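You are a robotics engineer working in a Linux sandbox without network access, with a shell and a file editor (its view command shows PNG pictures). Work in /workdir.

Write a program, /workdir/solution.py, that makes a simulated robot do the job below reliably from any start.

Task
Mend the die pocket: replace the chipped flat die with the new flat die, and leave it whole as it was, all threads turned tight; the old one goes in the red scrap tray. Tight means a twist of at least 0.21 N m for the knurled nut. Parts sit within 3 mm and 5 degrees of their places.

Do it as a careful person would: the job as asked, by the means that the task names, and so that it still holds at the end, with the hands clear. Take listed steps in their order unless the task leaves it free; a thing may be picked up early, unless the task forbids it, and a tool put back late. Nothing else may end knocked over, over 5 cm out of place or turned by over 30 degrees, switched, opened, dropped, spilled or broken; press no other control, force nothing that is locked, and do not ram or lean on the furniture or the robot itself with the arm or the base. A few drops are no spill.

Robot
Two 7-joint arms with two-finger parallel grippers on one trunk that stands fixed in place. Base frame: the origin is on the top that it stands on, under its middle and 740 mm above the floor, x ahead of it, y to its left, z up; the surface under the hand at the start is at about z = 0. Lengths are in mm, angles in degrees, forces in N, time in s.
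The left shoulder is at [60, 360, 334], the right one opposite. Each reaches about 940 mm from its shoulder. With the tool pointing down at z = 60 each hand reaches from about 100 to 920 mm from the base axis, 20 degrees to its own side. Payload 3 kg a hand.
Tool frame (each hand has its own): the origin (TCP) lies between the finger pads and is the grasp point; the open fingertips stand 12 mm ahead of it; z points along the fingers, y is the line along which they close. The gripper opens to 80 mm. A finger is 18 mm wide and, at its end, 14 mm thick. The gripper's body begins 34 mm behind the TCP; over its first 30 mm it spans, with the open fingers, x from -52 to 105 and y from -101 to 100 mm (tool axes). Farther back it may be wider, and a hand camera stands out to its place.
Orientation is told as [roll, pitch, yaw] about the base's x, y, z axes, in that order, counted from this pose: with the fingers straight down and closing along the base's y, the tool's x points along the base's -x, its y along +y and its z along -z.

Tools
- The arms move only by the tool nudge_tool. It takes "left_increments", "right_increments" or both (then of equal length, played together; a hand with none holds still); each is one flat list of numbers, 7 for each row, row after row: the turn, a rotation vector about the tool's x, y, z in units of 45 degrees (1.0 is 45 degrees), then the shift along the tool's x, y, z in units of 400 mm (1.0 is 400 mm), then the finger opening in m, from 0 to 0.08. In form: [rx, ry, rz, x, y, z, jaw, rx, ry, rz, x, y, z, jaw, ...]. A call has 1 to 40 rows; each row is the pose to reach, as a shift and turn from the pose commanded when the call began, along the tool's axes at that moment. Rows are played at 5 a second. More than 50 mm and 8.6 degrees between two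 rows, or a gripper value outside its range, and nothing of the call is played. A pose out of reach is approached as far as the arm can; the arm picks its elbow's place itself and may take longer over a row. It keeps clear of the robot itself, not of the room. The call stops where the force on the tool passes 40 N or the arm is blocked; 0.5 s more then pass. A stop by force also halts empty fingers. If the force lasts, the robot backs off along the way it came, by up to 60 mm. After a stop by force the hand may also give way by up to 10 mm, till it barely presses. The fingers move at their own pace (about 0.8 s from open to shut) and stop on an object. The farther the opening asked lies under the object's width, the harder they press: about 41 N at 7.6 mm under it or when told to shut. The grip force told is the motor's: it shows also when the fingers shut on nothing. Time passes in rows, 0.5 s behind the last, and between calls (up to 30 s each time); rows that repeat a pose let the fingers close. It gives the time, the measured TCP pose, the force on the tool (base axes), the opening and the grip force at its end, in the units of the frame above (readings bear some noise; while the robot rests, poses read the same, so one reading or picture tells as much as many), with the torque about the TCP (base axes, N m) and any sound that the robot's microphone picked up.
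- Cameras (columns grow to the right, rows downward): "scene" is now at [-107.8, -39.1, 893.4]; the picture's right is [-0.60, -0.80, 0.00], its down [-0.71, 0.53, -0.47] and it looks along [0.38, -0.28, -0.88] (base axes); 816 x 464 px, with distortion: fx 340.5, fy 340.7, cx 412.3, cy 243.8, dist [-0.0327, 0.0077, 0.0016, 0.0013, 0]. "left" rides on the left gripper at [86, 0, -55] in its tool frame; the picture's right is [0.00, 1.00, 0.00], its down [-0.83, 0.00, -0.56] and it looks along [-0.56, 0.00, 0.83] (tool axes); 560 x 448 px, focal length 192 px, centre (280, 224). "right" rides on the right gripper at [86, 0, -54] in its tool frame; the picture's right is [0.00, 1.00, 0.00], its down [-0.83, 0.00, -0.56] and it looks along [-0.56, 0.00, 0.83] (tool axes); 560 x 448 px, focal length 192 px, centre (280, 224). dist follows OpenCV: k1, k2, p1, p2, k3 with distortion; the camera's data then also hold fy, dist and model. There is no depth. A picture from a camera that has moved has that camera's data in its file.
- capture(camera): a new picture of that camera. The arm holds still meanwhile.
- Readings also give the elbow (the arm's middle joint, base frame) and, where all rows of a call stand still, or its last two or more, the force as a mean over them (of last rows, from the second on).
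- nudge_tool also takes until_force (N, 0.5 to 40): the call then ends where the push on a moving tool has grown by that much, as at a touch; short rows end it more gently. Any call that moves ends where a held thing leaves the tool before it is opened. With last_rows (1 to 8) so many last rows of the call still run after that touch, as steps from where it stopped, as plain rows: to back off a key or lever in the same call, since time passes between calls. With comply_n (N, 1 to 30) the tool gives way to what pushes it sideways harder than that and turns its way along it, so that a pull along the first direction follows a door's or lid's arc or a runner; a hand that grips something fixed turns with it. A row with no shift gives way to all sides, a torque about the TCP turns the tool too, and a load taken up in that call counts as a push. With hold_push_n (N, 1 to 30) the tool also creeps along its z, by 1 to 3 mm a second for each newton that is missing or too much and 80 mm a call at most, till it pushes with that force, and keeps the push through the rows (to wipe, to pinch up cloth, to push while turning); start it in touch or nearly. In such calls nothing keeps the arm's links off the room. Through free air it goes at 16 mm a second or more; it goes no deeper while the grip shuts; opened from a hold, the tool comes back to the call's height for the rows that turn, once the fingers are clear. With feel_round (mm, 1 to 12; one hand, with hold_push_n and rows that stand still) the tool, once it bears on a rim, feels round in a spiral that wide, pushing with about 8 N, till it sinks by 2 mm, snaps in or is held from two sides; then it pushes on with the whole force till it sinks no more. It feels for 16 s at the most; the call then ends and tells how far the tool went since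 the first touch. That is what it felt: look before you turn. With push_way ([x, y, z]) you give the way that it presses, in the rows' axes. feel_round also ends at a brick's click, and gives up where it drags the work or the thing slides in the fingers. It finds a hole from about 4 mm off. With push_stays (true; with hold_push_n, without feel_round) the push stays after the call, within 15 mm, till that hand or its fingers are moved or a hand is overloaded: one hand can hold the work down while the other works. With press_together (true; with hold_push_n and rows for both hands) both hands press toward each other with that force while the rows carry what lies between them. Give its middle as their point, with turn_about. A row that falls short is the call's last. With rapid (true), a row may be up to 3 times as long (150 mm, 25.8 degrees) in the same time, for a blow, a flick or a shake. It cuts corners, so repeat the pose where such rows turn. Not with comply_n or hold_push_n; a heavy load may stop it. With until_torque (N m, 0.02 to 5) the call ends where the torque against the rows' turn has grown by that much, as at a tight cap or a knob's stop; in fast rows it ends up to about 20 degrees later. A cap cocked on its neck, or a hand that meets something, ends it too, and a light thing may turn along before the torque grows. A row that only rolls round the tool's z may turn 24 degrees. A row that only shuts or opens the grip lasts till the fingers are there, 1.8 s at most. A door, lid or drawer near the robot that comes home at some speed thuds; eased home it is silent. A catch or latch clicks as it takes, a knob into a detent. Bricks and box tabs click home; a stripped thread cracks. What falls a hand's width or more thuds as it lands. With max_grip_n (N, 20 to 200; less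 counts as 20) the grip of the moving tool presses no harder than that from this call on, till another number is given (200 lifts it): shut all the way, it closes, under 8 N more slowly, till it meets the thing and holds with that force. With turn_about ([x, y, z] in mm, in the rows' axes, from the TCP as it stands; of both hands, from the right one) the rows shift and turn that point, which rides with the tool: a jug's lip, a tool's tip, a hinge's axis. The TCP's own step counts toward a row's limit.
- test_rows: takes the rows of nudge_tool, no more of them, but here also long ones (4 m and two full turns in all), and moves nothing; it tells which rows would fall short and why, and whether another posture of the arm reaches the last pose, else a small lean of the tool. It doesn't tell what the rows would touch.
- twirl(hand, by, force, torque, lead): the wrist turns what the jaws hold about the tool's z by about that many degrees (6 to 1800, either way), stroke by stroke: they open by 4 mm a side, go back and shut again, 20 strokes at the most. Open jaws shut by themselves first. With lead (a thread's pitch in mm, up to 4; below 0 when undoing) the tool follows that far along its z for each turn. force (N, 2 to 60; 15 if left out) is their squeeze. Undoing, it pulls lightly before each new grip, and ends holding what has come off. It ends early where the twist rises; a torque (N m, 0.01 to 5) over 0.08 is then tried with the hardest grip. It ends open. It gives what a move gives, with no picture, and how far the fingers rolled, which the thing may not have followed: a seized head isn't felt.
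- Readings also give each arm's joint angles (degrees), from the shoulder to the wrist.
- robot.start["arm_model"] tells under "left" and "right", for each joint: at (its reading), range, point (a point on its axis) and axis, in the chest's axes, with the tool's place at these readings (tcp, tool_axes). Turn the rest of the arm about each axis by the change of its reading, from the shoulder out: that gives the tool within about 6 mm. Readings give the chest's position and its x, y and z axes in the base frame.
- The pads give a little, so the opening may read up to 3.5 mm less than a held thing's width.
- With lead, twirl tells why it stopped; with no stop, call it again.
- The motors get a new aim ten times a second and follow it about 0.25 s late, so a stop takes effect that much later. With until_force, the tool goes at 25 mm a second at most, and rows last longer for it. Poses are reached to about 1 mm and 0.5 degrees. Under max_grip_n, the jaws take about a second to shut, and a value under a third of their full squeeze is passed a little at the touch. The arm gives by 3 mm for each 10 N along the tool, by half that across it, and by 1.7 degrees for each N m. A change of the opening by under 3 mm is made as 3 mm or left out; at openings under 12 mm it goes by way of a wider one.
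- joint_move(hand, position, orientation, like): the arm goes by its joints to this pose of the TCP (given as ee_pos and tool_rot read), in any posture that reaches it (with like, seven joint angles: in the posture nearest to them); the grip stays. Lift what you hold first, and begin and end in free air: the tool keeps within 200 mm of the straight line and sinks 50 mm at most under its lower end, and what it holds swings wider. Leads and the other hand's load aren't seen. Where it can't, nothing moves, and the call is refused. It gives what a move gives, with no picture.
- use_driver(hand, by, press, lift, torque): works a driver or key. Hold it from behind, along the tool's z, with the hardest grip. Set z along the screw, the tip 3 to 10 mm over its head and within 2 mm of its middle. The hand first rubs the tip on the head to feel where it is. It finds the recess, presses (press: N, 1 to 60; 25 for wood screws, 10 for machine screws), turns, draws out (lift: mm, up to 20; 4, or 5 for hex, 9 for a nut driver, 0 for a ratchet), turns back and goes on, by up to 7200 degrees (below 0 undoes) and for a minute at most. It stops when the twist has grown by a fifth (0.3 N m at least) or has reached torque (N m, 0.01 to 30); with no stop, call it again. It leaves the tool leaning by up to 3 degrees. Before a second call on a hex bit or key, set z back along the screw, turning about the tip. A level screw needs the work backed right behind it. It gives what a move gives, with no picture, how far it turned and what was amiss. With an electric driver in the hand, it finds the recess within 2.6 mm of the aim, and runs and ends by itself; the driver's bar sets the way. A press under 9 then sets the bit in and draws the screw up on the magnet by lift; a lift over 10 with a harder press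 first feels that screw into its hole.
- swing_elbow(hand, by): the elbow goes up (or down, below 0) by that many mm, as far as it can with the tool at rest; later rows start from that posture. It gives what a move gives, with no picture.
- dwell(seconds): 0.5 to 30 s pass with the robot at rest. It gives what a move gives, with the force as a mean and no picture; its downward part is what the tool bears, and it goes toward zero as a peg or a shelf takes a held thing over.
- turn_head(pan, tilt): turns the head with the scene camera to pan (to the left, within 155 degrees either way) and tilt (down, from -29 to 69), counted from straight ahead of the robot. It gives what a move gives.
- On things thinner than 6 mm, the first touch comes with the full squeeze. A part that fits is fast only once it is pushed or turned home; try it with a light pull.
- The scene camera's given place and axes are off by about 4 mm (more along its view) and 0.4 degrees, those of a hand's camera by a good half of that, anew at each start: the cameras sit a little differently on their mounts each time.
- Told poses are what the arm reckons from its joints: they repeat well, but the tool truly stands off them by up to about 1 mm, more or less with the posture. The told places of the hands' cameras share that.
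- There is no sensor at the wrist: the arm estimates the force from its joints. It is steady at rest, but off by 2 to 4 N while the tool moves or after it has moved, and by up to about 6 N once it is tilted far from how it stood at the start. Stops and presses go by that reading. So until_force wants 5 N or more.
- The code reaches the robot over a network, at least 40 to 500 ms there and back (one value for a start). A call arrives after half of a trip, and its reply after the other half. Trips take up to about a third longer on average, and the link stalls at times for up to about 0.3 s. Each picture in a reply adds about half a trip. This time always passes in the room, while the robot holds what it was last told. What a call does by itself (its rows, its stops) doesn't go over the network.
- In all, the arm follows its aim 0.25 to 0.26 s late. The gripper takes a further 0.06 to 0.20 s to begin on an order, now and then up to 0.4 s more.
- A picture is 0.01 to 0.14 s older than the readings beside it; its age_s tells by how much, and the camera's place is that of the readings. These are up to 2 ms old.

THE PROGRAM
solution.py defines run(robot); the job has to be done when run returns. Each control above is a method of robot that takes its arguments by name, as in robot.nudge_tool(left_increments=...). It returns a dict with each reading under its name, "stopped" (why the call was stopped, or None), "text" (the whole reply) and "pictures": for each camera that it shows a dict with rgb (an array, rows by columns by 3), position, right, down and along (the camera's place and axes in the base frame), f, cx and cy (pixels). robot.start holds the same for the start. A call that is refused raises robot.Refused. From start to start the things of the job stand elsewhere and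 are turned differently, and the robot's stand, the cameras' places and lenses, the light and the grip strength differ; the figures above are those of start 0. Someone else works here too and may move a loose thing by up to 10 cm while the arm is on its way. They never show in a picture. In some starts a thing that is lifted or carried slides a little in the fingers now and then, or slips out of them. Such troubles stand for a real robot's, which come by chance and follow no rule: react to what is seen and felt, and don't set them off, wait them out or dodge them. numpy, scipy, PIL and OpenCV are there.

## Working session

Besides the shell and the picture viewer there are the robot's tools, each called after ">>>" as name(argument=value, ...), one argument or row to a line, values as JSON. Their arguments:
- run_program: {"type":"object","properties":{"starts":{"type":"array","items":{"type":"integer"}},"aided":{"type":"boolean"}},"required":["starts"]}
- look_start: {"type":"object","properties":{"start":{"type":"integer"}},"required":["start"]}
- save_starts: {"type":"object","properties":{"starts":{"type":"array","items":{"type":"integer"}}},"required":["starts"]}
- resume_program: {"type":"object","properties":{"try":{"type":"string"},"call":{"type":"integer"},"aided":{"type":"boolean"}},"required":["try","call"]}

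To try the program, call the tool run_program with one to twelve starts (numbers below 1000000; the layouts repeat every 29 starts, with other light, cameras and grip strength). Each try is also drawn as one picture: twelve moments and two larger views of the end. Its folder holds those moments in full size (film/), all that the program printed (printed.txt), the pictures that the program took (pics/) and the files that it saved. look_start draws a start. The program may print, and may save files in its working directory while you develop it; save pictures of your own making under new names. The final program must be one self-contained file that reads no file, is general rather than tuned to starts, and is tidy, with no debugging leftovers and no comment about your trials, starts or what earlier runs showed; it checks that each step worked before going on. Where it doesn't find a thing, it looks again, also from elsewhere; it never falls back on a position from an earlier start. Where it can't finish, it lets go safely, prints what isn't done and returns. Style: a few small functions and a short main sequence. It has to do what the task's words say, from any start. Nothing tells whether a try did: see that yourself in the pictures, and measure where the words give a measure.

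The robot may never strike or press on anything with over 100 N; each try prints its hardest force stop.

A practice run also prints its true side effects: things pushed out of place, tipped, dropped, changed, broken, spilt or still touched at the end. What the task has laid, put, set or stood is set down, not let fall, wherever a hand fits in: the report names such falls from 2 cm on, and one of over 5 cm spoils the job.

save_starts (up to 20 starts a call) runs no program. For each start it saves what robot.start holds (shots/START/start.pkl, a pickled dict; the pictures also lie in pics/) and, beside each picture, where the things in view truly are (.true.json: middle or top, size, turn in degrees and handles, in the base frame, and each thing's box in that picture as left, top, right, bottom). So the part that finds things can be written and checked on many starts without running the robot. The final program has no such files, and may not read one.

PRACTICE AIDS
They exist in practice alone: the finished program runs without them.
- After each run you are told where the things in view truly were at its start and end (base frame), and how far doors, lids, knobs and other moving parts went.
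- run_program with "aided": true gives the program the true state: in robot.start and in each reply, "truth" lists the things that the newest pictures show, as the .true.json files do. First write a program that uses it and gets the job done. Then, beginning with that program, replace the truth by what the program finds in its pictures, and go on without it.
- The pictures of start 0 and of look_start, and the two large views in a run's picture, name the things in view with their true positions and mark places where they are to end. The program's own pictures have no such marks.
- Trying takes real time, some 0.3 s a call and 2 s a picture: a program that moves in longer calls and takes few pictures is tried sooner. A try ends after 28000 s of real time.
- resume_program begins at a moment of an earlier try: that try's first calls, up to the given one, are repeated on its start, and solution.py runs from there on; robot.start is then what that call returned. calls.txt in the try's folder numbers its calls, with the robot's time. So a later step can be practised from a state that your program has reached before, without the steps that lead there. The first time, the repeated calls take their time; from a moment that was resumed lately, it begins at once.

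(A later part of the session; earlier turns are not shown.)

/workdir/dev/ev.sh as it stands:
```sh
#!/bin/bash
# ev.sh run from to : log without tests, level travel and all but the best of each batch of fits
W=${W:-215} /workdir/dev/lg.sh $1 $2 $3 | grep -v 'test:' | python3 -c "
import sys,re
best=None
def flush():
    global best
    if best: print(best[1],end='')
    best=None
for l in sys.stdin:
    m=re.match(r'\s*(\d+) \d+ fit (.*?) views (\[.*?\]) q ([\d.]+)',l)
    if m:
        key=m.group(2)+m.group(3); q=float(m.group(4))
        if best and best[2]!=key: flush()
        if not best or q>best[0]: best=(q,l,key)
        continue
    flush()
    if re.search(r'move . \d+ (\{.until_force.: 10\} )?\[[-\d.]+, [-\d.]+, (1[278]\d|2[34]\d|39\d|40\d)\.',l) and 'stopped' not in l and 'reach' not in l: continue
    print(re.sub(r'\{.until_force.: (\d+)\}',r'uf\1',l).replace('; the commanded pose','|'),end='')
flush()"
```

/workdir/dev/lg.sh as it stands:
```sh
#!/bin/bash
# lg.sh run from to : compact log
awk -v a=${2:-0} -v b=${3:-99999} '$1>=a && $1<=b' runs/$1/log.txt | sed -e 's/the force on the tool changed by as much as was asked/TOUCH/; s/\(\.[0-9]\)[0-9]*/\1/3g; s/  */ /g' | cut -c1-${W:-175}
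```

View /workdir/runs/044_start224/film.png

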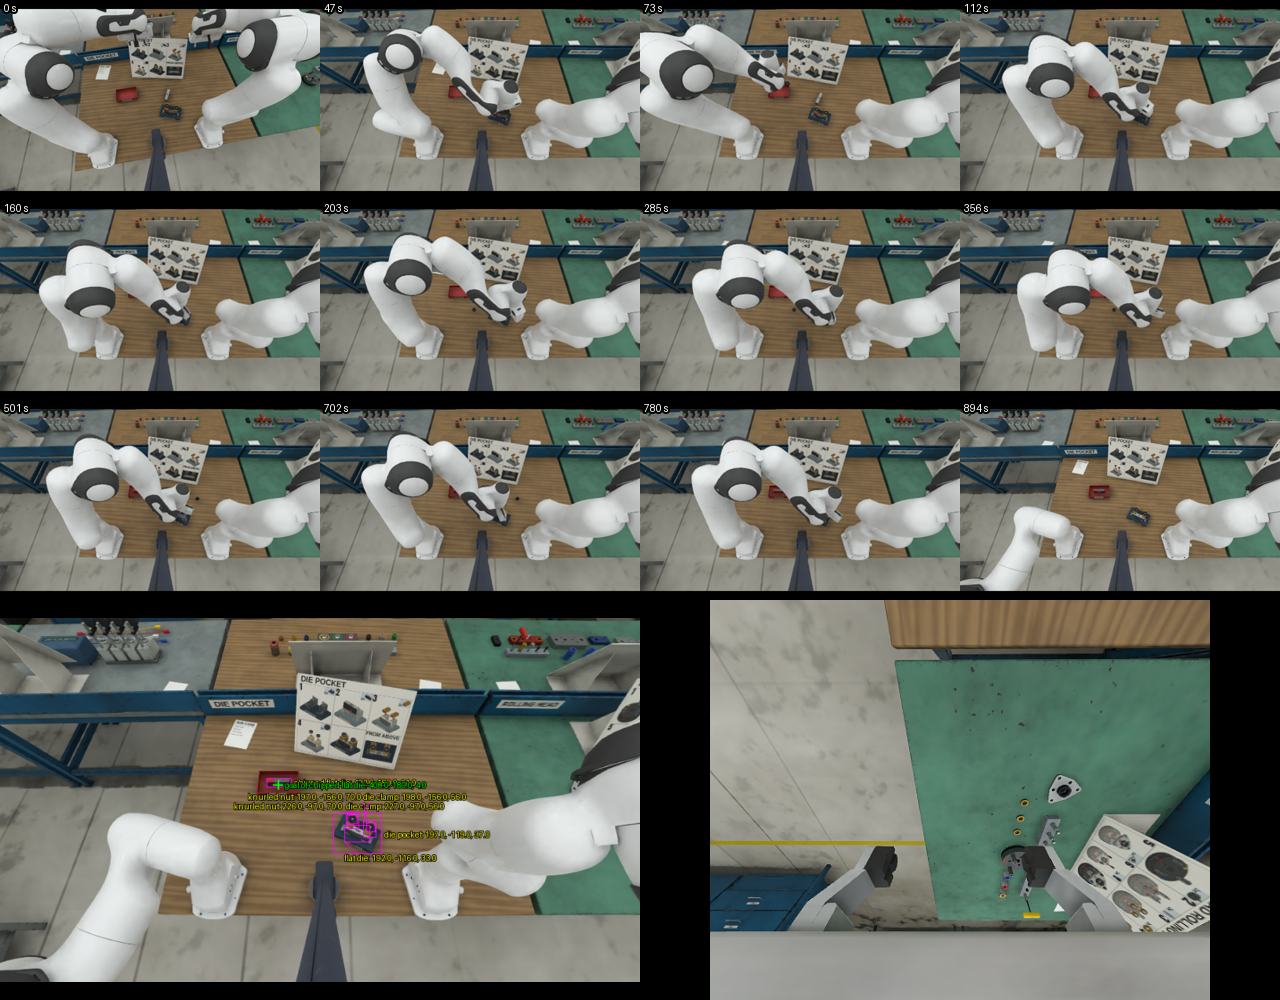

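```bash
cd /workdir && W=250 dev/ev.sh 044_start224 256 322 | grep -v "CHOOSE" | cut -c1-250
```

```text
 259 429 move l 1 uf10 [195.3, -125.0, 88.6] [0.3, 1.1, -112.1] F [0.5, 0.6, -4.1] Mz 0.0 gap 19.8 39.1 J 51 20 22 136 -18 28 -24 
 260 429 fit new die views [41] q 0.85 (195.6 -124.1 75.3 | -112.0 0.1 0.1) moved [0.3 0.3 0.5] ERR [-0.4 -0.1 0.3] yaw -0.0 tilt 1 hold (-0.7 -0.1 -13.3 | 0.1 -1.0 -0.2)
 260 429 fit die pocket views [41] q 0.78 (201.2 -126.7 8.0 | -111.6 0.0 0.0) moved [-0. -0.2 0. ] ERR [ 0.2 0.3 -0. ] yaw 0.4 tilt 0 
 261 430 move l 1 [194.7, -124.6, 88.3] [-0.2, 0.9, -111.6] F [1.9, 0.5, -4.2] Mz -0.0 gap 19.8 39.4 J 50 20 22 136 -17 28 -24 
 262 432 move l 8 uf6 [194.7, -125.3, 56.5] [0.2, 1.1, -111.6] F [0.0, -0.7, -4.3] Mz -0.0 gap 19.8 39.3 J 53 25 19 134 -22 24 -21 stopped in row 2 (left hand): TOUCH| now lies on the row's line, as far along as the 
 263 432 fit new die views [42] q 0.75 (195.2 -123.6 43.8 | -111.5 0.4 -0.1) moved [0.2 0.8 0.5] ERR [0.2 0.4 0.8] yaw 0.5 tilt 1 hold (-1.5 -0.2 -12.8 | 0.1 -0.7 -0.3)
 264 451 move l 3 {'hold_push_n': 8, 'push_way': [-0.019197442399689665, -0.0034900081304803385, 0.9], 'feel_round': 3} [194.1, -124.0, 46.2] [0.6, 1.0, -113.3] F [2.0, 2.2, 5.3] Mz 0.2 gap 19.8 38.8 J 53 26 18 134 -25 23 -21 the left tool went since
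 265 453 move l 2 [194.1, -123.9, 46.2] [0.5, 1.0, -113.3] F [1.1, -0.4, 0.8] Mz -0.0 gap 30.0 0.2 J 53 26 18 134 -24 23 -21 
 266 454 move l 2 [193.8, -124.0, 84.3] [1.0, 1.1, -114.1] F [0.5, 0.3, -1.8] Mz -0.0 gap 30.0 0.1 J 50 21 22 136 -21 27 -24 
 267 454 fit die pocket views [43] q 0.87 (200.5 -125.0 8.0 | -113.0 0.0 0.0) moved [-0.7 1.8 0. ] ERR [ 0.5 0. -0. ] yaw 0.0 tilt 0 
 267 454 fit new die views [43] q 0.89 (194.8 -122.6 33.0 | -112.9 0.0 0.0) moved [ 0.6 -0.3 0. ] ERR [-0.2 0.4 -0. ] yaw 0.1 tilt 0 
 269 454 APPROACH clamp (369.8 -30.1 13.7 | -60.3 0.0 0.0) 42.4
 273 463 move l 2 uf10 [370.5, -30.3, 55.7] [0.0, -0.2, -60.5] F [0.3, -0.8, 1.5] Mz -0.0 gap 42.9 0.0 J 40 23 10 136 -11 21 -1 
 274 463 fit clamp views [44] q 0.98 (370.0 -30.3 6.0 | -60.4 0.0 0.0) moved [ 0.2 -0.2 0. ] ERR [ 0. -0.3 0. ] yaw -0.4 tilt 0 
 275 464 move l 1 [370.6, -30.3, 56.0] [0.0, -0.2, -60.5] F [0.3, -0.8, 1.4] Mz -0.0 gap 42.9 0.1 J 40 23 10 137 -11 21 -1 
 276 467 move l 2 uf10 [369.3, -30.2, 13.7] [0.2, 0.0, -60.1] F [0.2, -0.4, -0.9] Mz 0.0 gap 42.9 0.0 J 42 30 7 135 -14 16 2 
 277 467 fit clamp views [45] q 0.99 (369.8 -30.8 6.0 | -60.2 0.0 0.0) moved [-0.2 -0.5 0. ] ERR [-0.2 -0.8 0. ] yaw -0.2 tilt 0 
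 277 467 LIFT clamp 26.4
 278 468 move l 2 [369.3, -30.0, 13.7] [0.2, 0.1, -60.1] F [0.3, -0.4, -0.9] Mz 0.0 gap 25.7 38.9 J 42 30 7 135 -14 16 2 
 279 471 move l 2 uf22 [369.0, -30.4, 55.5] [0.2, 0.1, -60.1] F [0.8, 1.1, -1.0] Mz -0.0 gap 25.7 39.0 J 40 23 10 136 -12 21 0 
 280 471 fit clamp views [46] q 0.97 (369.7 -31.8 47.2 | -60.3 -0.3 0.0) moved [ 0.3 -0.7 -0.6] ERR [ 0.7 -0.8 -0.8] yaw -0.3 tilt 0 hold (1.6 -0.1 -8.3 | -0.2 -0.4 -0.2)
 280 471 PUT clamp die pocket
 285 477 move l 1 uf10 [227.1, -100.8, 106.6] [0.3, 0.2, -22.6] F [0.5, -0.6, -1.5] Mz -0.0 gap 25.7 39.4 J 55 15 14 139 -8 27 53 
 286 477 fit clamp views [47] q 0.91 (228.3 -101.3 98.4 | -22.8 0.1 0.1) moved [-0.2 0.1 0.2] ERR [ 0.3 -0.3 -0.6] yaw 0.2 tilt 0 hold (1.3 -0.1 -8.1 | -0.2 -0.1 -0.2)
 286 477 fit die pocket views [47] q 0.85 (199.0 -124.7 8.0 | -113.2 0.0 0.0) moved [-1.5 0.3 0. ] ERR [-1. 0.3 -0. ] yaw -0.2 tilt 0 
 287 478 move l 1 [227.5, -100.5, 106.1] [0.4, 0.1, -23.1] F [0.6, -0.2, -0.1] Mz -0.0 gap 25.7 38.7 J 54 15 14 139 -8 27 53 
 288 481 move l 8 uf6 [228.1, -100.6, 71.1] [-0.1, -0.1, -23.0] F [3.9, -2.4, -0.2] Mz 0.0 gap 25.7 38.8 J 56 20 12 139 -11 22 55 stopped in row 3 (left hand): TOUCH| now lies on the row's line, as far along as the t
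 289 481 fit clamp views [48] q 0.76 (227.6 -100.4 64.3 | -23.2 0.3 -0.3) moved [-1.7 0.8 1.3] ERR [-1.4 0.6 1.3] yaw -0.2 tilt 0 hold (-0.6 0.0 -6.8 | -0.2 0.4 -0.2)
 290 499 move l 3 {'hold_push_n': 8, 'push_way': [0.0017453283658983086, 0.001745325707611866, 0.9], 'feel_round': 3} [228.5, -100.1, 63.6] [0.2, -0.2, -23.0] F [1.4, -2.1, 10.0] Mz -0.0 gap 25.7 39.0 J 56 21 12 138 -12 21 56 the left tool went since
 291 501 move l 2 [228.4, -100.1, 63.6] [0.3, -0.2, -22.9] F [2.8, 0.5, 0.7] Mz 0.0 gap 35.6 0.1 J 56 21 12 138 -13 22 56 
 292 502 move l 2 [228.1, -97.7, 101.4] [0.3, -0.2, -23.0] F [0.8, 0.3, 0.1] Mz -0.0 gap 35.6 0.0 J 54 15 14 140 -9 26 54 
 293 502 fit die pocket views [49] q 0.81 (199.4 -123.4 8.0 | -113.4 0.0 0.0) moved [0.5 1.2 0. ] ERR [-1.6 1.6 -0. ] yaw -0.4 tilt 0 
 293 502 fit clamp views [49] q 0.97 (228.6 -100.3 56.0 | -23.2 0.0 0.0) moved [ 0.4 -0.5 0. ] ERR [-0.4 -0.3 0. ] yaw -0.2 tilt 0 
 295 502 APPROACH clamp (399.9 -208.2 13.7 | -59.8 0.0 -0.0) 42.4
 299 511 move l 2 uf10 [400.4, -209.2, 55.9] [0.0, -0.4, -59.5] F [1.3, 0.2, 0.8] Mz -0.0 gap 42.6 0.0 J 46 43 15 100 -16 39 10 
 300 511 fit clamp views [50] q 1.00 (399.9 -208.9 6.0 | -59.9 0.0 -0.0) moved [-0.1 -0.6 0. ] ERR [-0.1 0.1 0. ] yaw 0.1 tilt 0 
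 301 512 move l 1 [399.5, -209.1, 55.8] [0.3, 0.0, -60.0] F [0.8, -0.4, -0.6] Mz -0.0 gap 42.6 0.1 J 46 43 15 99 -16 39 9 
 302 515 move l 2 uf10 [400.3, -208.7, 13.6] [-0.4, 0.0, -60.0] F [1.2, 1.2, 0.5] Mz -0.0 gap 42.6 0.0 J 46 48 14 98 -17 36 9 
 303 515 fit clamp views [51] q 0.97 (400.1 -208.9 6.0 | -60.0 0.0 0.0) moved [0.2 0. 0. ] ERR [0.1 0.1 0. ] yaw 0.0 tilt 0 
 303 515 LIFT clamp 26.4
 304 517 move l 2 [400.1, -208.6, 13.7] [-0.4, 0.0, -60.0] F [1.3, 1.1, 0.4] Mz -0.0 gap 25.7 39.5 J 46 48 14 98 -17 36 9 
 305 519 move l 2 uf22 [400.4, -208.1, 55.6] [-0.4, 0.0, -60.0] F [0.7, -0.7, -2.1] Mz -0.0 gap 25.7 39.4 J 45 43 15 100 -16 39 9 
 306 519 fit clamp views [52] q 0.88 (400.4 -208.5 47.7 | -60.0 -0.2 0.0) moved [ 0.1 -0.4 -0.3] ERR [ 0.4 -0.5 -0.3] yaw 0.0 tilt 0 hold (0.4 -0.1 -7.9 | 0.0 -0.2 0.4)
 306 519 PUT clamp die pocket
 311 525 move l 1 uf10 [202.5, -160.4, 106.6] [-0.6, 0.0, -23.4] F [-1.1, 2.5, -1.9] Mz 0.0 gap 25.7 38.8 J 59 21 15 130 -10 30 58 
 312 525 fit clamp views [53] q 0.76 (202.9 -160.8 98.6 | -23.4 0.1 -0.2) moved [ 0.1 -0.1 -0.1] ERR [ 0.9 0.2 -0.4] yaw -0.4 tilt 0 hold (0.5 -0.2 -8.0 | 0.0 0.1 0.4)
 312 525 fit die pocket views [53] q 0.86 (200.0 -124.0 8.0 | -113.3 0.0 0.0) moved [ 0.6 -0.6 0. ] ERR [-1. 1. -0.] yaw -0.3 tilt 0 
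 313 526 move l 1 [202.4, -160.3, 106.3] [-0.6, 0.0, -23.4] F [-1.5, 1.9, -1.9] Mz 0.0 gap 25.7 39.2 J 59 21 15 130 -10 30 58 
 314 529 move l 8 uf6 [202.5, -161.0, 70.0] [-0.4, -0.1, -23.2] F [1.5, -1.1, 0.0] Mz -0.0 gap 25.7 39.4 J 60 26 13 129 -13 26 60 stopped in row 2 (left hand): TOUCH| now lies on the row's line, as far along as the t
 315 529 fit clamp views [54] q 0.80 (202.9 -161.3 62.0 | -23.1 0.1 -0.0) moved [-0. 0.1 0. ] ERR [-0.1 -0.3 -1. ] yaw -0.1 tilt 0 hold (0.4 -0.1 -8.0 | 0.1 0.2 0.4)
 316 547 move l 3 {'hold_push_n': 8, 'push_way': [0.0017453283658983088, 0.006981249664896755, 0.9], 'feel_round': 3} [197.6, -158.4, 63.6] [-0.2, -0.5, -23.6] F [3.6, 1.5, 8.6] Mz 0.0 gap 25.7 38.5 J 61 26 12 129 -14 25 61 the left tool went since t
 317 549 move l 2 [197.6, -158.4, 63.5] [-0.2, -0.5, -23.6] F [1.4, 0.0, -0.7] Mz -0.0 gap 35.6 0.1 J 61 26 12 130 -14 25 61 
 318 550 move l 2 [197.7, -156.6, 101.3] [-0.2, -0.5, -23.7] F [-0.9, -0.3, 1.1] Mz -0.0 gap 35.6 0.1 J 60 21 15 131 -11 29 59 
 319 550 fit die pocket views [55] q 0.78 (196.2 -120.4 8.0 | -114.8 0.0 0.0) moved [-3.9 3.6 0. ] ERR [-0.8 0.6 -0. ] yaw 0.2 tilt 0 
 319 550 fit clamp views [55] q 0.93 (197.9 -158.0 56.0 | -23.6 0.0 0.0) moved [ 0.1 -0.4 0. ] ERR [-0.1 -0. -0. ] yaw -0.6 tilt 0 
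 319 550 SCREW_ON nut
 321 550 APPROACH nut (249.7 60.1 15.0 | -150.0 0.0 0.0) 43.8
```

>>> run_program(
  starts=[227,228,229,230,231,237,266,241,256,260,246,240],
  aided=true,
)

```text
start 227: the program ran to its end; ended at 887 s after 535 calls; force stops 0; side effects: none; picture: runs/045_start227/film.png
truly, at the start (base frame, mm): die pocket middle [89.0, -133.0, 37.0], turned -95.0 degrees; flat die middle [333.0, -121.0, 17.0], turned -157.0 degrees; die clamp middle [109.0, -102.0, 56.0], turned -95.0 degrees; die clamp middle [102.0, -168.0, 56.0], turned -95.0 degrees; knurled nut middle [108.0, -102.0, 70.0], turned -95.0 degrees; knurled nut middle [101.0, -168.0, 70.0], turned -95.0 degrees; chipped flat die middle [83.0, -133.0, 33.0], turned -95.0 degrees; red scrap tray top [350.0, 130.0, 4.0], turned -90.0 degrees; leaflet middle [548.0, -12.0, 133.0], turned -96.0 degrees; leaflet middle [891.0, -120.0, 133.0], turned 90.0 degrees; scrap tray middle [350.0, 130.0, 15.0], turned -90.0 degrees
truly, at the end (base frame, mm): die pocket middle [90.0, -128.0, 37.0], turned -95.0 degrees; flat die middle [83.0, -128.0, 33.0], turned -95.0 degrees; die clamp middle [110.0, -97.0, 56.0], turned -96.0 degrees; die clamp middle [104.0, -163.0, 56.0], turned -96.0 degrees; knurled nut middle [109.0, -97.0, 70.0], turned 151.0 degrees; knurled nut middle [103.0, -163.0, 70.0], turned 123.0 degrees; chipped flat die middle [352.0, 130.0, 21.0], turned -90.0 degrees; red scrap tray top [350.0, 130.0, 4.0], turned -90.0 degrees
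[524] The die pocket is mended.
calls 535 views 74 tests 108 clock 887 wall 535 cpu 26

start 228: the program ran to its end; ended at 1042 s after 528 calls; force stops 0; side effects: none; picture: runs/045_start228/film.png
truly, at the start (base frame, mm): die pocket middle [287.0, -99.0, 37.0], turned -61.0 degrees; flat die middle [364.0, -335.0, 17.0], turned 106.0 degrees; die clamp middle [286.0, -62.0, 56.0], turned -61.0 degrees; die clamp middle [318.0, -119.0, 56.0], turned -61.0 degrees; knurled nut middle [285.0, -62.0, 70.0], turned -61.0 degrees; knurled nut middle [317.0, -120.0, 70.0], turned -61.0 degrees; chipped flat die middle [282.0, -102.0, 33.0], turned -61.0 degrees; red scrap tray top [350.0, 130.0, 4.0], turned -90.0 degrees; leaflet middle [550.0, -44.0, 133.0], turned -94.0 degrees; job card middle [610.0, 320.0, 0.0], turned -103.0 degrees; scrap tray middle [350.0, 130.0, 15.0], turned -90.0 degrees; leaflet middle [891.0, -120.0, 133.0], turned 90.0 degrees
truly, at the end (base frame, mm): die pocket middle [287.0, -96.0, 37.0], turned -62.0 degrees; flat die middle [281.0, -99.0, 33.0], turned -63.0 degrees; die clamp middle [286.0, -59.0, 56.0], turned -63.0 degrees; die clamp middle [317.0, -117.0, 56.0], turned -64.0 degrees; knurled nut middle [285.0, -59.0, 70.0], turned -138.0 degrees; knurled nut middle [316.0, -118.0, 70.0], turned -141.0 degrees; chipped flat die middle [351.0, 130.0, 21.0], turned -90.0 degrees; red scrap tray top [350.0, 130.0, 4.0], turned -90.0 degrees
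[185] Trying again: the clamp slipped out of the fingers.
[317] Trying again: the clamp slipped out of the fingers.
[522] The die pocket is mended.
calls 528 views 83 tests 111 clock 1042 wall 562 cpu 28

start 229: the program ran to its end; ended at 780 s after 478 calls; force stops 0; side effects: none; picture: runs/045_start229/film.png
truly, at the start (base frame, mm): die pocket middle [209.0, -135.0, 37.0], turned -91.0 degrees; flat die middle [382.0, -118.0, 17.0], turned -38.0 degrees; die clamp middle [226.0, -103.0, 56.0], turned -91.0 degrees; die clamp middle [225.0, -169.0, 56.0], turned -91.0 degrees; knurled nut middle [225.0, -103.0, 70.0], turned -91.0 degrees; knurled nut middle [224.0, -168.0, 70.0], turned -91.0 degrees; chipped flat die middle [203.0, -135.0, 33.0], turned -91.0 degrees; red scrap tray top [400.0, 180.0, 4.0], turned -90.0 degrees; scrap tray middle [400.0, 180.0, 15.0], turned -90.0 degrees; leaflet middle [571.0, -144.0, 133.0], turned -85.0 degrees; job card middle [660.0, 370.0, 0.0], turned -103.0 degrees
truly, at the end (base frame, mm): die pocket middle [209.0, -134.0, 37.0], turned -92.0 degrees; flat die middle [202.0, -134.0, 33.0], turned -92.0 degrees; die clamp middle [227.0, -102.0, 56.0], turned -92.0 degrees; die clamp middle [225.0, -167.0, 56.0], turned -92.0 degrees; knurled nut middle [226.0, -102.0, 70.0], turned 176.0 degrees; knurled nut middle [224.0, -168.0, 70.0], turned 137.0 degrees; chipped flat die middle [402.0, 180.0, 21.0], turned -90.0 degrees; red scrap tray top [400.0, 180.0, 4.0], turned -90.0 degrees
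[471] The die pocket is mended.
calls 478 views 73 tests 88 clock 780 wall 484 cpu 28

start 230: the program ran to its end; ended at 848 s after 500 calls; force stops 0; side effects: none; picture: runs/045_start230/film.png
truly, at the start (base frame, mm): die pocket middle [323.0, -301.0, 37.0], turned -137.0 degrees; flat die middle [152.0, -181.0, 17.0], turned -69.0 degrees; die clamp middle [358.0, -290.0, 56.0], turned -137.0 degrees; die clamp middle [310.0, -336.0, 56.0], turned -137.0 degrees; knurled nut middle [358.0, -290.0, 70.0], turned -137.0 degrees; knurled nut middle [309.0, -335.0, 70.0], turned -137.0 degrees; chipped flat die middle [318.0, -296.0, 33.0], turned -137.0 degrees; red scrap tray top [350.0, 80.0, 4.0], turned -90.0 degrees; leaflet middle [558.0, -117.0, 133.0], turned -95.0 degrees; scrap tray middle [350.0, 80.0, 15.0], turned -90.0 degrees
truly, at the end (base frame, mm): die pocket middle [324.0, -299.0, 37.0], turned -137.0 degrees; flat die middle [320.0, -294.0, 33.0], turned -137.0 degrees; die clamp middle [359.0, -289.0, 56.0], turned -137.0 degrees; die clamp middle [311.0, -334.0, 56.0], turned -137.0 degrees; knurled nut middle [359.0, -288.0, 70.0], turned 142.0 degrees; knurled nut middle [311.0, -333.0, 70.0], turned 162.0 degrees; chipped flat die middle [352.0, 80.0, 21.0], turned -91.0 degrees; red scrap tray top [350.0, 80.0, 4.0], turned -90.0 degrees
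[203] Trying again: the hand does not get there.
[489] The die pocket is mended.
calls 500 views 73 tests 96 clock 848 wall 488 cpu 24

start 231: the program ran to its end; ended at 1124 s after 1018 calls; force stops 0; side effects: none; picture: runs/045_start231/film.png
truly, at the start (base frame, mm): die pocket middle [181.0, -90.0, 37.0], turned -121.0 degrees; flat die middle [65.0, -240.0, 17.0], turned -20.0 degrees; die clamp middle [212.0, -70.0, 56.0], turned -121.0 degrees; die clamp middle [178.0, -127.0, 56.0], turned -121.0 degrees; knurled nut middle [211.0, -70.0, 70.0], turned -121.0 degrees; knurled nut middle [178.0, -127.0, 70.0], turned -121.0 degrees; chipped flat die middle [175.0, -87.0, 33.0], turned -121.0 degrees; red scrap tray top [300.0, 130.0, 4.0], turned -90.0 degrees; leaflet middle [543.0, -13.0, 133.0], turned -95.0 degrees; leaflet middle [841.0, -120.0, 133.0], turned 90.0 degrees; job card middle [820.0, -560.0, 0.0], turned 77.0 degrees; job card middle [560.0, 320.0, 0.0], turned -103.0 degrees; scrap tray middle [300.0, 130.0, 15.0], turned -90.0 degrees
truly, at the end (base frame, mm): die pocket middle [179.0, -87.0, 37.0], turned -121.0 degrees; flat die middle [174.0, -84.0, 33.0], turned -122.0 degrees; die clamp middle [211.0, -67.0, 56.0], turned -122.0 degrees; die clamp middle [177.0, -124.0, 56.0], turned -121.0 degrees; knurled nut middle [210.0, -67.0, 70.0], turned 143.0 degrees; knurled nut middle [176.0, -123.0, 70.0], turned -124.0 degrees; chipped flat die middle [299.0, 130.0, 21.0], turned -90.0 degrees; red scrap tray top [300.0, 130.0, 4.0], turned -90.0 degrees
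[377] Trying again: stopped in row 12 (left hand): the arm was blocked (arm near the robot's body); the commanded pose is now the measured one.
[529] Trying again: stopped in row 5 (left hand): the arm was blocked (forearm on the robot's body); the commanded pose is now the measured one.
[1007] The die pocket is mended.
calls 1018 views 100 tests 516 clock 1124 wall 808 cpu 87

start 237: the program ran to its end; ended at 840 s after 488 calls; force stops 0; side effects: none; picture: runs/045_start237/film.png
truly, at the start (base frame, mm): die pocket middle [330.0, -93.0, 37.0], turned 132.0 degrees; flat die middle [264.0, 75.0, 17.0], turned 102.0 degrees; die clamp middle [340.0, -129.0, 56.0], turned 132.0 degrees; die clamp middle [296.0, -80.0, 56.0], turned 132.0 degrees; knurled nut middle [340.0, -128.0, 70.0], turned 132.0 degrees; knurled nut middle [296.0, -79.0, 70.0], turned 132.0 degrees; chipped flat die middle [335.0, -89.0, 33.0], turned 132.0 degrees; red scrap tray top [114.0, -132.0, 4.0], turned -75.0 degrees
truly, at the end (base frame, mm): die pocket middle [329.0, -92.0, 37.0], turned 130.0 degrees; flat die middle [334.0, -88.0, 33.0], turned 129.0 degrees; die clamp middle [337.0, -128.0, 56.0], turned 130.0 degrees; die clamp middle [294.0, -77.0, 56.0], turned 131.0 degrees; knurled nut middle [337.0, -127.0, 70.0], turned 36.0 degrees; knurled nut middle [295.0, -76.0, 70.0], turned 51.0 degrees; chipped flat die middle [118.0, -149.0, 21.0], turned 105.0 degrees; red scrap tray top [114.0, -132.0, 4.0], turned -75.0 degrees
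[482] The die pocket is mended.
calls 488 views 73 tests 92 clock 840 wall 485 cpu 24

start 266: the program ran to its end; ended at 914 s after 483 calls; force stops 0; side effects: none; picture: runs/045_start266/film.png
truly, at the start (base frame, mm): die pocket middle [330.0, -93.0, 37.0], turned 132.0 degrees; flat die middle [264.0, 75.0, 17.0], turned 102.0 degrees; die clamp middle [340.0, -129.0, 56.0], turned 132.0 degrees; die clamp middle [296.0, -80.0, 56.0], turned 132.0 degrees; knurled nut middle [340.0, -128.0, 70.0], turned 132.0 degrees; knurled nut middle [296.0, -79.0, 70.0], turned 132.0 degrees; chipped flat die middle [335.0, -89.0, 33.0], turned 132.0 degrees; red scrap tray top [114.0, -132.0, 4.0], turned -75.0 degrees
truly, at the end (base frame, mm): die pocket middle [328.0, -97.0, 37.0], turned 129.0 degrees; flat die middle [333.0, -93.0, 33.0], turned 129.0 degrees; die clamp middle [336.0, -133.0, 56.0], turned 129.0 degrees; die clamp middle [294.0, -82.0, 56.0], turned 129.0 degrees; knurled nut middle [336.0, -132.0, 70.0], turned 27.0 degrees; knurled nut middle [295.0, -81.0, 70.0], turned 27.0 degrees; chipped flat die middle [109.0, -114.0, 21.0], turned 105.0 degrees; red scrap tray top [114.0, -132.0, 4.0], turned -75.0 degrees
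[477] The die pocket is mended.
calls 483 views 73 tests 90 clock 914 wall 508 cpu 24

start 241: the program ran to its end; ended at 1116 s after 867 calls; force stops 0; side effects: none; picture: runs/045_start241/film.png
truly, at the start (base frame, mm): die pocket middle [97.0, -150.0, 37.0], turned -72.0 degrees; flat die middle [409.0, -42.0, 17.0], turned -10.0 degrees; die clamp middle [103.0, -114.0, 56.0], turned -72.0 degrees; die clamp middle [123.0, -176.0, 56.0], turned -72.0 degrees; knurled nut middle [102.0, -114.0, 70.0], turned -72.0 degrees; knurled nut middle [122.0, -177.0, 70.0], turned -72.0 degrees; chipped flat die middle [91.0, -152.0, 33.0], turned -72.0 degrees; red scrap tray top [400.0, 180.0, 4.0], turned -90.0 degrees; leaflet middle [622.0, -110.0, 133.0], turned -94.0 degrees; scrap tray middle [400.0, 180.0, 15.0], turned -90.0 degrees; leaflet middle [941.0, -70.0, 133.0], turned 90.0 degrees
truly, at the end (base frame, mm): die pocket middle [100.0, -149.0, 37.0], turned -73.0 degrees; flat die middle [93.0, -151.0, 33.0], turned -73.0 degrees; die clamp middle [107.0, -113.0, 56.0], turned -73.0 degrees; die clamp middle [126.0, -175.0, 56.0], turned -74.0 degrees; knurled nut middle [106.0, -113.0, 70.0], turned -167.0 degrees; knurled nut middle [125.0, -176.0, 70.0], turned 103.0 degrees; chipped flat die middle [400.0, 180.0, 21.0], turned -90.0 degrees; red scrap tray top [400.0, 180.0, 4.0], turned -90.0 degrees
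[186] Trying again: the hand does not get there.
[342] Trying again: the hand does not get there.
[853] The die pocket is mended.
calls 867 views 72 tests 430 clock 1116 wall 680 cpu 30

start 256: the program ran to its end; ended at 1092 s after 648 calls; force stops 0; side effects: none; picture: runs/045_start256/film.png
truly, at the start (base frame, mm): die pocket middle [89.0, -133.0, 37.0], turned -95.0 degrees; flat die middle [333.0, -121.0, 17.0], turned -157.0 degrees; die clamp middle [109.0, -102.0, 56.0], turned -95.0 degrees; die clamp middle [102.0, -168.0, 56.0], turned -95.0 degrees; knurled nut middle [108.0, -102.0, 70.0], turned -95.0 degrees; knurled nut middle [101.0, -168.0, 70.0], turned -95.0 degrees; chipped flat die middle [83.0, -133.0, 33.0], turned -95.0 degrees; red scrap tray top [350.0, 130.0, 4.0], turned -90.0 degrees; leaflet middle [548.0, -12.0, 133.0], turned -96.0 degrees; scrap tray middle [350.0, 130.0, 15.0], turned -90.0 degrees; leaflet middle [891.0, -120.0, 133.0], turned 90.0 degrees; job card middle [610.0, 320.0, 0.0], turned -103.0 degrees
truly, at the end (base frame, mm): die pocket middle [88.0, -131.0, 37.0], turned -96.0 degrees; flat die middle [82.0, -130.0, 33.0], turned -96.0 degrees; die clamp middle [108.0, -100.0, 56.0], turned -96.0 degrees; die clamp middle [102.0, -165.0, 56.0], turned -97.0 degrees; knurled nut middle [108.0, -100.0, 70.0], turned 143.0 degrees; knurled nut middle [100.0, -165.0, 70.0], turned 170.0 degrees; chipped flat die middle [351.0, 130.0, 21.0], turned -91.0 degrees; red scrap tray top [350.0, 130.0, 4.0], turned -90.0 degrees
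[336] Trying again: the clamp slipped out of the fingers.
[639] The die pocket is mended.
calls 648 views 99 tests 157 clock 1092 wall 628 cpu 50

start 260: the program ran to its end; ended at 980 s after 752 calls; force stops 0; side effects: none; picture: runs/045_start260/film.png
truly, at the start (base frame, mm): die pocket middle [181.0, -90.0, 37.0], turned -121.0 degrees; flat die middle [65.0, -240.0, 17.0], turned -20.0 degrees; die clamp middle [212.0, -70.0, 56.0], turned -121.0 degrees; die clamp middle [178.0, -127.0, 56.0], turned -121.0 degrees; knurled nut middle [211.0, -70.0, 70.0], turned -121.0 degrees; knurled nut middle [178.0, -127.0, 70.0], turned -121.0 degrees; chipped flat die middle [175.0, -87.0, 33.0], turned -121.0 degrees; red scrap tray top [300.0, 130.0, 4.0], turned -90.0 degrees; leaflet middle [543.0, -13.0, 133.0], turned -95.0 degrees; leaflet middle [841.0, -120.0, 133.0], turned 90.0 degrees; job card middle [820.0, -560.0, 0.0], turned 77.0 degrees; job card middle [560.0, 320.0, 0.0], turned -103.0 degrees; scrap tray middle [300.0, 130.0, 15.0], turned -90.0 degrees
truly, at the end (base frame, mm): die pocket middle [181.0, -88.0, 37.0], turned -123.0 degrees; flat die middle [176.0, -85.0, 33.0], turned -123.0 degrees; die clamp middle [213.0, -70.0, 56.0], turned -123.0 degrees; die clamp middle [177.0, -125.0, 56.0], turned -123.0 degrees; knurled nut middle [212.0, -69.0, 70.0], turned 146.0 degrees; knurled nut middle [176.0, -124.0, 70.0], turned -132.0 degrees; chipped flat die middle [299.0, 130.0, 21.0], turned -89.0 degrees; red scrap tray top [300.0, 130.0, 4.0], turned -90.0 degrees
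[745] The die pocket is mended.
calls 752 views 83 tests 314 clock 980 wall 616 cpu 33

start 246: the program ran to its end; ended at 879 s after 686 calls; force stops 0; side effects: none; picture: runs/045_start246/film.png
truly, at the start (base frame, mm): die pocket middle [276.0, 0.0, 37.0], turned -138.0 degrees; flat die middle [187.0, -292.0, 17.0], turned 127.0 degrees; die clamp middle [311.0, 10.0, 56.0], turned -138.0 degrees; die clamp middle [263.0, -35.0, 56.0], turned -138.0 degrees; knurled nut middle [311.0, 10.0, 70.0], turned -138.0 degrees; knurled nut middle [262.0, -34.0, 70.0], turned -138.0 degrees; chipped flat die middle [272.0, 4.0, 33.0], turned -138.0 degrees; red scrap tray top [400.0, 180.0, 4.0], turned -90.0 degrees; leaflet middle [591.0, 64.0, 133.0], turned -98.0 degrees; scrap tray middle [400.0, 180.0, 15.0], turned -90.0 degrees; job card middle [660.0, 370.0, 0.0], turned -103.0 degrees
truly, at the end (base frame, mm): die pocket middle [277.0, 0.0, 37.0], turned -138.0 degrees; flat die middle [272.0, 5.0, 33.0], turned -138.0 degrees; die clamp middle [314.0, 9.0, 56.0], turned -139.0 degrees; die clamp middle [264.0, -35.0, 56.0], turned -138.0 degrees; knurled nut middle [312.0, 10.0, 70.0], turned 131.0 degrees; knurled nut middle [263.0, -34.0, 70.0], turned 142.0 degrees; chipped flat die middle [401.0, 180.0, 21.0], turned -91.0 degrees; red scrap tray top [400.0, 180.0, 4.0], turned -90.0 degrees
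[304] Trying again: the hand does not get there.
[500] Trying again: the nut is not between the fingers.
[680] The die pocket is mended.
calls 686 views 81 tests 264 clock 879 wall 568 cpu 34

start 240: the program ran to its end; ended at 920 s after 524 calls; force stops 0; side effects: none; picture: runs/045_start240/film.png
truly, at the start (base frame, mm): die pocket middle [237.0, -116.0, 37.0], turned -106.0 degrees; flat die middle [448.0, -421.0, 17.0], turned -17.0 degrees; die clamp middle [263.0, -89.0, 56.0], turned -106.0 degrees; die clamp middle [245.0, -152.0, 56.0], turned -106.0 degrees; knurled nut middle [262.0, -88.0, 70.0], turned -106.0 degrees; knurled nut middle [244.0, -152.0, 70.0], turned -106.0 degrees; chipped flat die middle [232.0, -114.0, 33.0], turned -106.0 degrees; red scrap tray top [400.0, 80.0, 4.0], turned -90.0 degrees; job card middle [660.0, 270.0, 0.0], turned -103.0 degrees; leaflet middle [643.0, -174.0, 133.0], turned -92.0 degrees; scrap tray middle [400.0, 80.0, 15.0], turned -90.0 degrees
truly, at the end (base frame, mm): die pocket middle [237.0, -112.0, 37.0], turned -106.0 degrees; flat die middle [231.0, -111.0, 33.0], turned -105.0 degrees; die clamp middle [262.0, -85.0, 56.0], turned -107.0 degrees; die clamp middle [244.0, -148.0, 56.0], turned -106.0 degrees; knurled nut middle [261.0, -85.0, 70.0], turned 156.0 degrees; knurled nut middle [243.0, -148.0, 70.0], turned 144.0 degrees; chipped flat die middle [399.0, 80.0, 21.0], turned -89.0 degrees; red scrap tray top [400.0, 80.0, 4.0], turned -90.0 degrees
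[518] The die pocket is mended.
calls 524 views 79 tests 99 clock 920 wall 556 cpu 39
```

```bash
cd /workdir && grep -l "robot's body" runs/0[34]*/log.txt | tr '\n' ' '; echo; grep -h "robot's body" runs/04[2-5]*/log.txt | grep move | cut -c1-330; W=230 dev/ev.sh 045_start231 360 385 | tail -22;  W=230 dev/ev.sh 045_start231 505 535 | tail -22
```

```text
runs/031_start28/log.txt runs/031_start57/log.txt runs/031_start86/log.txt runs/032_start115/log.txt runs/032_start61/log.txt runs/032_start62/log.txt runs/032_start67/log.txt runs/032_start77/log.txt runs/032_start82/log.txt runs/035_start39/log.txt runs/035_start52/log.txt runs/035_start61/log.txt runs/035_start67/log.txt runs/035_start80/log.txt runs/036_start14/log.txt runs/036_start24/log.txt runs/036_start42/log.txt runs/036_start63/log.txt runs/036_start9/log.txt runs/038_start28/log.txt runs/038_start40/log.txt runs/038_start51/log.txt runs/038_start57/log.txt runs/038_start9/log.txt runs/039_start115/log.txt runs/039_start14/log.txt runs/039_start28/log.txt runs/039_start43/log.txt runs/039_start57/log.txt runs/039_start86/log.txt runs/041_start115/log.txt runs/041_start144/log.txt runs/041_start28/log.txt runs/041_start57/log.txt runs/042_start206/log.txt runs/042_start212/log.txt runs/044_start217/log.txt runs/045_start227/log.txt runs/045_start231/log.txt runs/045_start241/log.txt runs/045_start246/log.txt runs/045_start256/log.txt runs/045_start260/log.txt 
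 376   403    move l 12  [124.0, -182.2, 125.7] [-0.5, -27.9, -68.6] F [2.0, 1.4, 2.1] Mz -0.15 gap 0.0 28.3 J 112 20 -32 142 -28 -8 44 stopped in row 12 (left hand): the arm was blocked (arm near the robot's body); the commanded pose is now the measured one
 528   473    move l 5 {'until_force': 10} [43.7, -230.1, 101.8] [-0.2, -30.5, -88.8] F [0.6, 0.7, 1.5] Mz 0.13 gap 0.0 28.8 J 102 28 -18 133 -39 -14 40 stopped in row 5 (left hand): the arm was blocked (forearm on the robot's body); the commanded pose is now the measured one
 376 403 move l 12 [124.0, -182.2, 125.7] [-0.5, -27.9, -68.6] F [2.0, 1.4, 2.1] Mz -0.1 gap 0.0 28.3 J 112 20 -32 142 -28 -8 44 stopped in row 12 (left hand): the arm was blocked (arm near the robot's body)| is
 377 406 PRINT Trying again: stopped in row 12 (left hand): the arm was blocked (arm near the robot's body)| is now the measured one.
 377 406 BACK_OFF new die
 380 408 fit new die views [38] q 0.61 (66.3 -239.3 17.0 | -21.0 0.0 0.0) moved [0.3 1.4 0. ] ERR [1.3 0.7 0. ] yaw -1.0 tilt 0 
 380 408 FIND new die (124.6 -181.3 124.9 | -68.7 -27.7 -0.4)
 527 465 move l 8 [105.4, -195.3, 259.6] [0.4, -29.7, -83.1] F [1.1, 2.5, 2.1] Mz 0.0 gap 0.0 29.1 J 64 -1 21 143 -7 8 8 
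 528 473 move l 5 uf10 [43.7, -230.1, 101.8] [-0.2, -30.5, -88.8] F [0.6, 0.7, 1.5] Mz 0.1 gap 0.0 28.8 J 102 28 -18 133 -39 -14 40 stopped in row 5 (left hand): the arm was blocked (forearm on the robot's body); th
 529 474 PRINT Trying again: stopped in row 5 (left hand): the arm was blocked (forearm on the robot's body)| is now the measured one.
 529 474 BACK_OFF new die
 533 477 fit new die views [43] q 0.59 (66.5 -240.6 17.0 | -20.9 0.0 0.0) moved [ 0.8 -0.1 0. ] ERR [ 1.5 -0.6 -0. ] yaw -0.9 tilt 0 
 533 477 FIND new die (43.3 -230.0 125.0 | -88.8 -30.5 -0.2)
```

```bash
cd /workdir && grep -h "robot's body" runs/0[34]*/log.txt | grep -v PRINT | grep -o "(\(arm near\|forearm on\|[a-z ]*\)[a-z ]* the robot's body)\|: [a-z ]* the robot's body" | sort | uniq -c; grep -H "blocked" runs/0[34]*/log.txt | grep move | sed 's/; the commanded.*//; s/runs.//; s/.log.txt//' | cut -c1-260; echo; W=200 dev/lg.sh 045_start231 368 377 | tail -12; W=200 dev/lg.sh 045_start231 520 529 | tail; grep -n "DRAG" runs/045_start231/log.txt
```

```text
      6 (arm near the robot's body)
      2 (forearm on the robot's body)
   2126 : the arm would meet the robot's body
031_start28: 175   161    move l 13 {'hold_push_n': 12, 'push_way': [0.25713279315469617, -0.0016866435833651217, 0.9663746074467637]} [39.7, -182.2, 46.8] [-0.1, -4.3, -59.8] F [-1.0, 0.7, 0.8] Mz -0.05 gap 0.0 34.3 stopped in row 13 (left hand): the arm was 
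032_start115: 261   460    move l 3 {'until_force': 10} [64.2, -214.9, 102.3] [0.3, -29.7, -72.1] F [-0.1, 0.7, -0.2] Mz 0.08 gap 0.0 31.0 stopped in row 3 (left hand): the arm was blocked (arm near the robot's body)
032_start80: 304   541    move l 2 {'until_force': 10} [326.9, -467.8, 49.4] [0.0, 45.5, 103.6] F [1.5, 1.1, -0.8] Mz -0.3 gap 36.0 0.0 stopped in row 2 (left hand): the arm was blocked (forearm on something outside)
032_start80: 316   555    move l 2 {'until_force': 10} [321.7, -450.4, 48.8] [0.0, 45.3, 102.8] F [1.1, 1.1, -1.8] Mz -0.18 gap 36.0 0.0 stopped in row 2 (left hand): the arm was blocked
035_start54: 610  1011    move l 8 {'until_force': 6} [297.9, -310.1, 51.7] [-0.2, 55.9, 120.0] F [-0.6, -3.4, -3.7] Mz 0.09 gap 19.8 40.0 stopped in row 1 (left hand): the arm was blocked (forearm on something outside)
035_start54: 618  1018    move l 8 {'until_force': 6} [296.1, -311.1, 48.6] [0.0, 55.0, 120.1] F [-0.5, -2.5, -4.1] Mz 0.17 gap 19.8 39.8 stopped in row 1 (left hand): the arm was blocked (forearm on something outside)
035_start54: 626  1026    move l 8 {'until_force': 6} [297.7, -309.2, 49.3] [0.1, 54.7, 119.8] F [-0.2, -3.3, -4.1] Mz 0.44 gap 19.8 40.0 stopped in row 1 (left hand): the arm was blocked
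035_start54: 635  1036    move l 8 {'until_force': 6} [279.9, -335.0, 65.5] [-0.3, 55.1, 89.8] F [-1.2, -3.4, -3.9] Mz 0.21 gap 19.8 40.1 stopped in row 1 (left hand): the arm was blocked
035_start54: 644  1045    move l 8 {'until_force': 6} [281.4, -304.5, 57.0] [-0.4, 54.0, 89.6] F [-1.8, -3.8, -3.4] Mz 0.36 gap 19.8 39.5 stopped in row 1 (left hand): the arm was blocked (forearm on something outside)
036_start24: 694   866    move l 2 {'until_force': 10} [132.7, 62.9, 71.4] [-0.2, 0.0, -149.7] F [-0.8, -0.4, -0.7] Mz 0.13 gap 35.8 0.0 stopped in row 1 (left hand): the arm was blocked (arm near the robot's body)
036_start24: 707   877    move l 2 {'until_force': 10} [126.0, 58.9, 71.6] [0.4, 0.2, -149.0] F [-1.2, -0.4, -0.7] Mz 0.04 gap 35.8 0.0 stopped in row 1 (left hand): the arm was blocked (arm near the robot's body)
038_start51: 537   847    move l 2 {'until_force': 22} [373.0, 359.7, 60.8] [-0.3, -0.1, -179.8] F [1.1, -2.3, -3.8] Mz 0.02 gap 19.8 35.9 J 117 -10 -130 167 -48 10 -145 stopped in row 2 (left hand): the arm was blocked (arm near the robot's body)
038_start57: 535   661    move l 26 {'hold_push_n': 10, 'push_way': [0.5015107371594574, 0.30015187180487823, 0.8114159441160897]} [-14.3, -203.9, 52.4] [-19.7, -30.1, -90.1] F [0.3, -2.3, 1.1] Mz 0.06 gap 0.0 31.3 J 100 31 0 123 113 16 -105 stopped in row 18 
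038_start57: 655   743    move l 12 {'hold_push_n': 10, 'push_way': [0.2588190451025208, 0.33036608954935215, 0.9076733711903687]} [4.4, -209.5, 49.6] [-11.0, -8.3, -74.6] F [0.0, -1.1, 0.2] Mz -0.07 gap 0.0 31.8 J 76 32 18 129 -4 10 19 stopped in row 9 (left 
038_start57: 656   744    move l 2  [6.1, -210.0, 68.5] [-11.1, -8.7, -74.5] F [0.4, -1.5, 1.8] Mz -0.09 gap 0.0 32.0 J 74 29 19 130 -4 11 18 stopped in row 2 (left hand): the arm was blocked
038_start57: 757   814    move l 15 {'hold_push_n': 10, 'push_way': [0.49697396102755537, 0.29251961975402185, 0.8169756141523101]} [-8.1, -204.6, 49.8] [-7.8, -12.8, -104.6] F [0.7, -2.1, -0.2] Mz -0.01 gap 0.0 32.0 J 76 32 19 129 4 10 -18 stopped in row 11 (
038_start57: 766   820    move l 3  [-2.8, -203.8, 66.0] [-7.8, -13.3, -104.1] F [-2.6, -0.4, 1.1] Mz 0.04 gap 28.0 0.0 J 74 29 20 130 4 10 -18 stopped in row 2 (left hand): the arm was blocked
038_start57: 768   822    move l 2  [-3.8, -203.2, 65.2] [-7.9, -12.8, -104.1] F [-0.8, -0.7, -0.9] Mz 0.02 gap 36.0 0.1 J 74 29 20 130 4 11 -18 stopped in row 1 (left hand): the arm was blocked (forearm on the robot's body)
039_start115: 177   155    move l 26 {'hold_push_n': 10, 'push_way': [0.5015107371594574, -0.0, 0.8651514205697044]} [34.9, -164.8, 20.8] [0.0, -30.1, -105.1] F [-0.4, -0.4, 0.1] Mz 0.02 gap 0.0 22.1 J 104 33 -6 123 137 9 -141 stopped in row 21 (left hand): th
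045_start231: 376   403    move l 12  [124.0, -182.2, 125.7] [-0.5, -27.9, -68.6] F [2.0, 1.4, 2.1] Mz -0.15 gap 0.0 28.3 J 112 20 -32 142 -28 -8 44 stopped in row 12 (left hand): the arm was blocked (arm near the robot's body)
045_start231: 528   473    move l 5 {'until_force': 10} [43.7, -230.1, 101.8] [-0.2, -30.5, -88.8] F [0.6, 0.7, 1.5] Mz 0.13 gap 0.0 28.8 J 102 28 -18 133 -39 -14 40 stopped in row 5 (left hand): the arm was blocked (forearm on the robot's body)

 368 384 test: left hand would fall short: row 8, 9, 10, 11, 12, 13 (row 8: the arm would meet the robot's body; short by 12.0 mm and 4.0 degrees; no clear posture reaches the last pose
 369 384 test: left hand would fall short: row 6, 7, 8, 9, 10, 11 (row 6: the arm would meet the other arm; short by 10.0 mm and 3.0 degrees; no clear posture reaches the last pose from
 370 384 test: left hand would fall short: row 8, 9, 10, 11, 12, 13 (row 8: the arm would meet the robot's body; short by 10.0 mm and 3.0 degrees; no clear posture reaches the last pose
 371 384 test: left hand would fall short: row 6, 7, 8, 9, 10, 11 (row 6: the arm would meet the robot's body; short by 4.0 mm and 1.0 degrees; no clear posture reaches the last pose fr
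 372 384 test: left hand would fall short: row 9, 10, 11, 12, 13, 14 (row 9: the arm would meet the robot's body; short by 5.0 mm and 1.0 degrees; no clear posture reaches the last pose
 375 398 move l 2 [300.3, 129.8, 124.9] [0.2, 0.9, -89.7] F [0.5, -1.1, -0.7] Mz -0.0 gap 0.0 28.2 J 80 -12 -42 167 -22 24 -30 
 376 403 move l 12 [124.0, -182.2, 125.7] [-0.5, -27.9, -68.6] F [2.0, 1.4, 2.1] Mz -0.1 gap 0.0 28.3 J 112 20 -32 142 -28 -8 44 stopped in row 12 (left hand): the arm was blocked (arm near the robot'
 377 406 PRINT Trying again: stopped in row 12 (left hand): the arm was blocked (arm near the robot's body); the commanded pose is now the measured one.
 377 406 BACK_OFF new die
 520 450 test: left hand would fall short: row 9, 10, 11, 12, 13, 14 (row 9: the arm would meet the robot's body; short by 5.0 mm and 2.0 degrees; no clear posture reaches the last pose
 521 450 test: left hand would fall short: row 7, 8, 9, 10, 11 (row 7: the arm would meet the robot's body; short by 21.0 mm and 8.0 degrees; no clear posture reaches the last pose from
 522 450 test: left hand would fall short: row 9, 10, 11, 12, 13 (row 9: the arm would meet the robot's body; short by 21.0 mm and 8.0 degrees; no clear posture reaches the last pose fr
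 523 450 test: left hand would fall short: row 6, 7, 8, 9, 10, 11 (row 6: the arm would meet the robot's body; short by 4.0 mm and 1.0 degrees; no clear posture reaches the last pose fr
 524 450 test: left hand would fall short: row 8, 9, 10, 11, 12, 13 (row 8: the arm would meet the robot's body; short by 4.0 mm and 1.0 degrees; no clear posture reaches the last pose 
 527 465 move l 8 [105.4, -195.3, 259.6] [0.4, -29.7, -83.1] F [1.1, 2.5, 2.1] Mz 0.0 gap 0.0 29.1 J 64 -1 21 143 -7 8 8 
 528 473 move l 5 {'until_force': 10} [43.7, -230.1, 101.8] [-0.2, -30.5, -88.8] F [0.6, 0.7, 1.5] Mz 0.1 gap 0.0 28.8 J 102 28 -18 133 -39 -14 40 stopped in row 5 (left hand): the arm was blocked (fo
 529 474 PRINT Trying again: stopped in row 5 (left hand): the arm was blocked (forearm on the robot's body); the commanded pose is now the measured one.
 529 474 BACK_OFF new die
239: 246   384 DRAG new die
398: 405   450 DRAG new die
548: 554   494 DRAG new die
```

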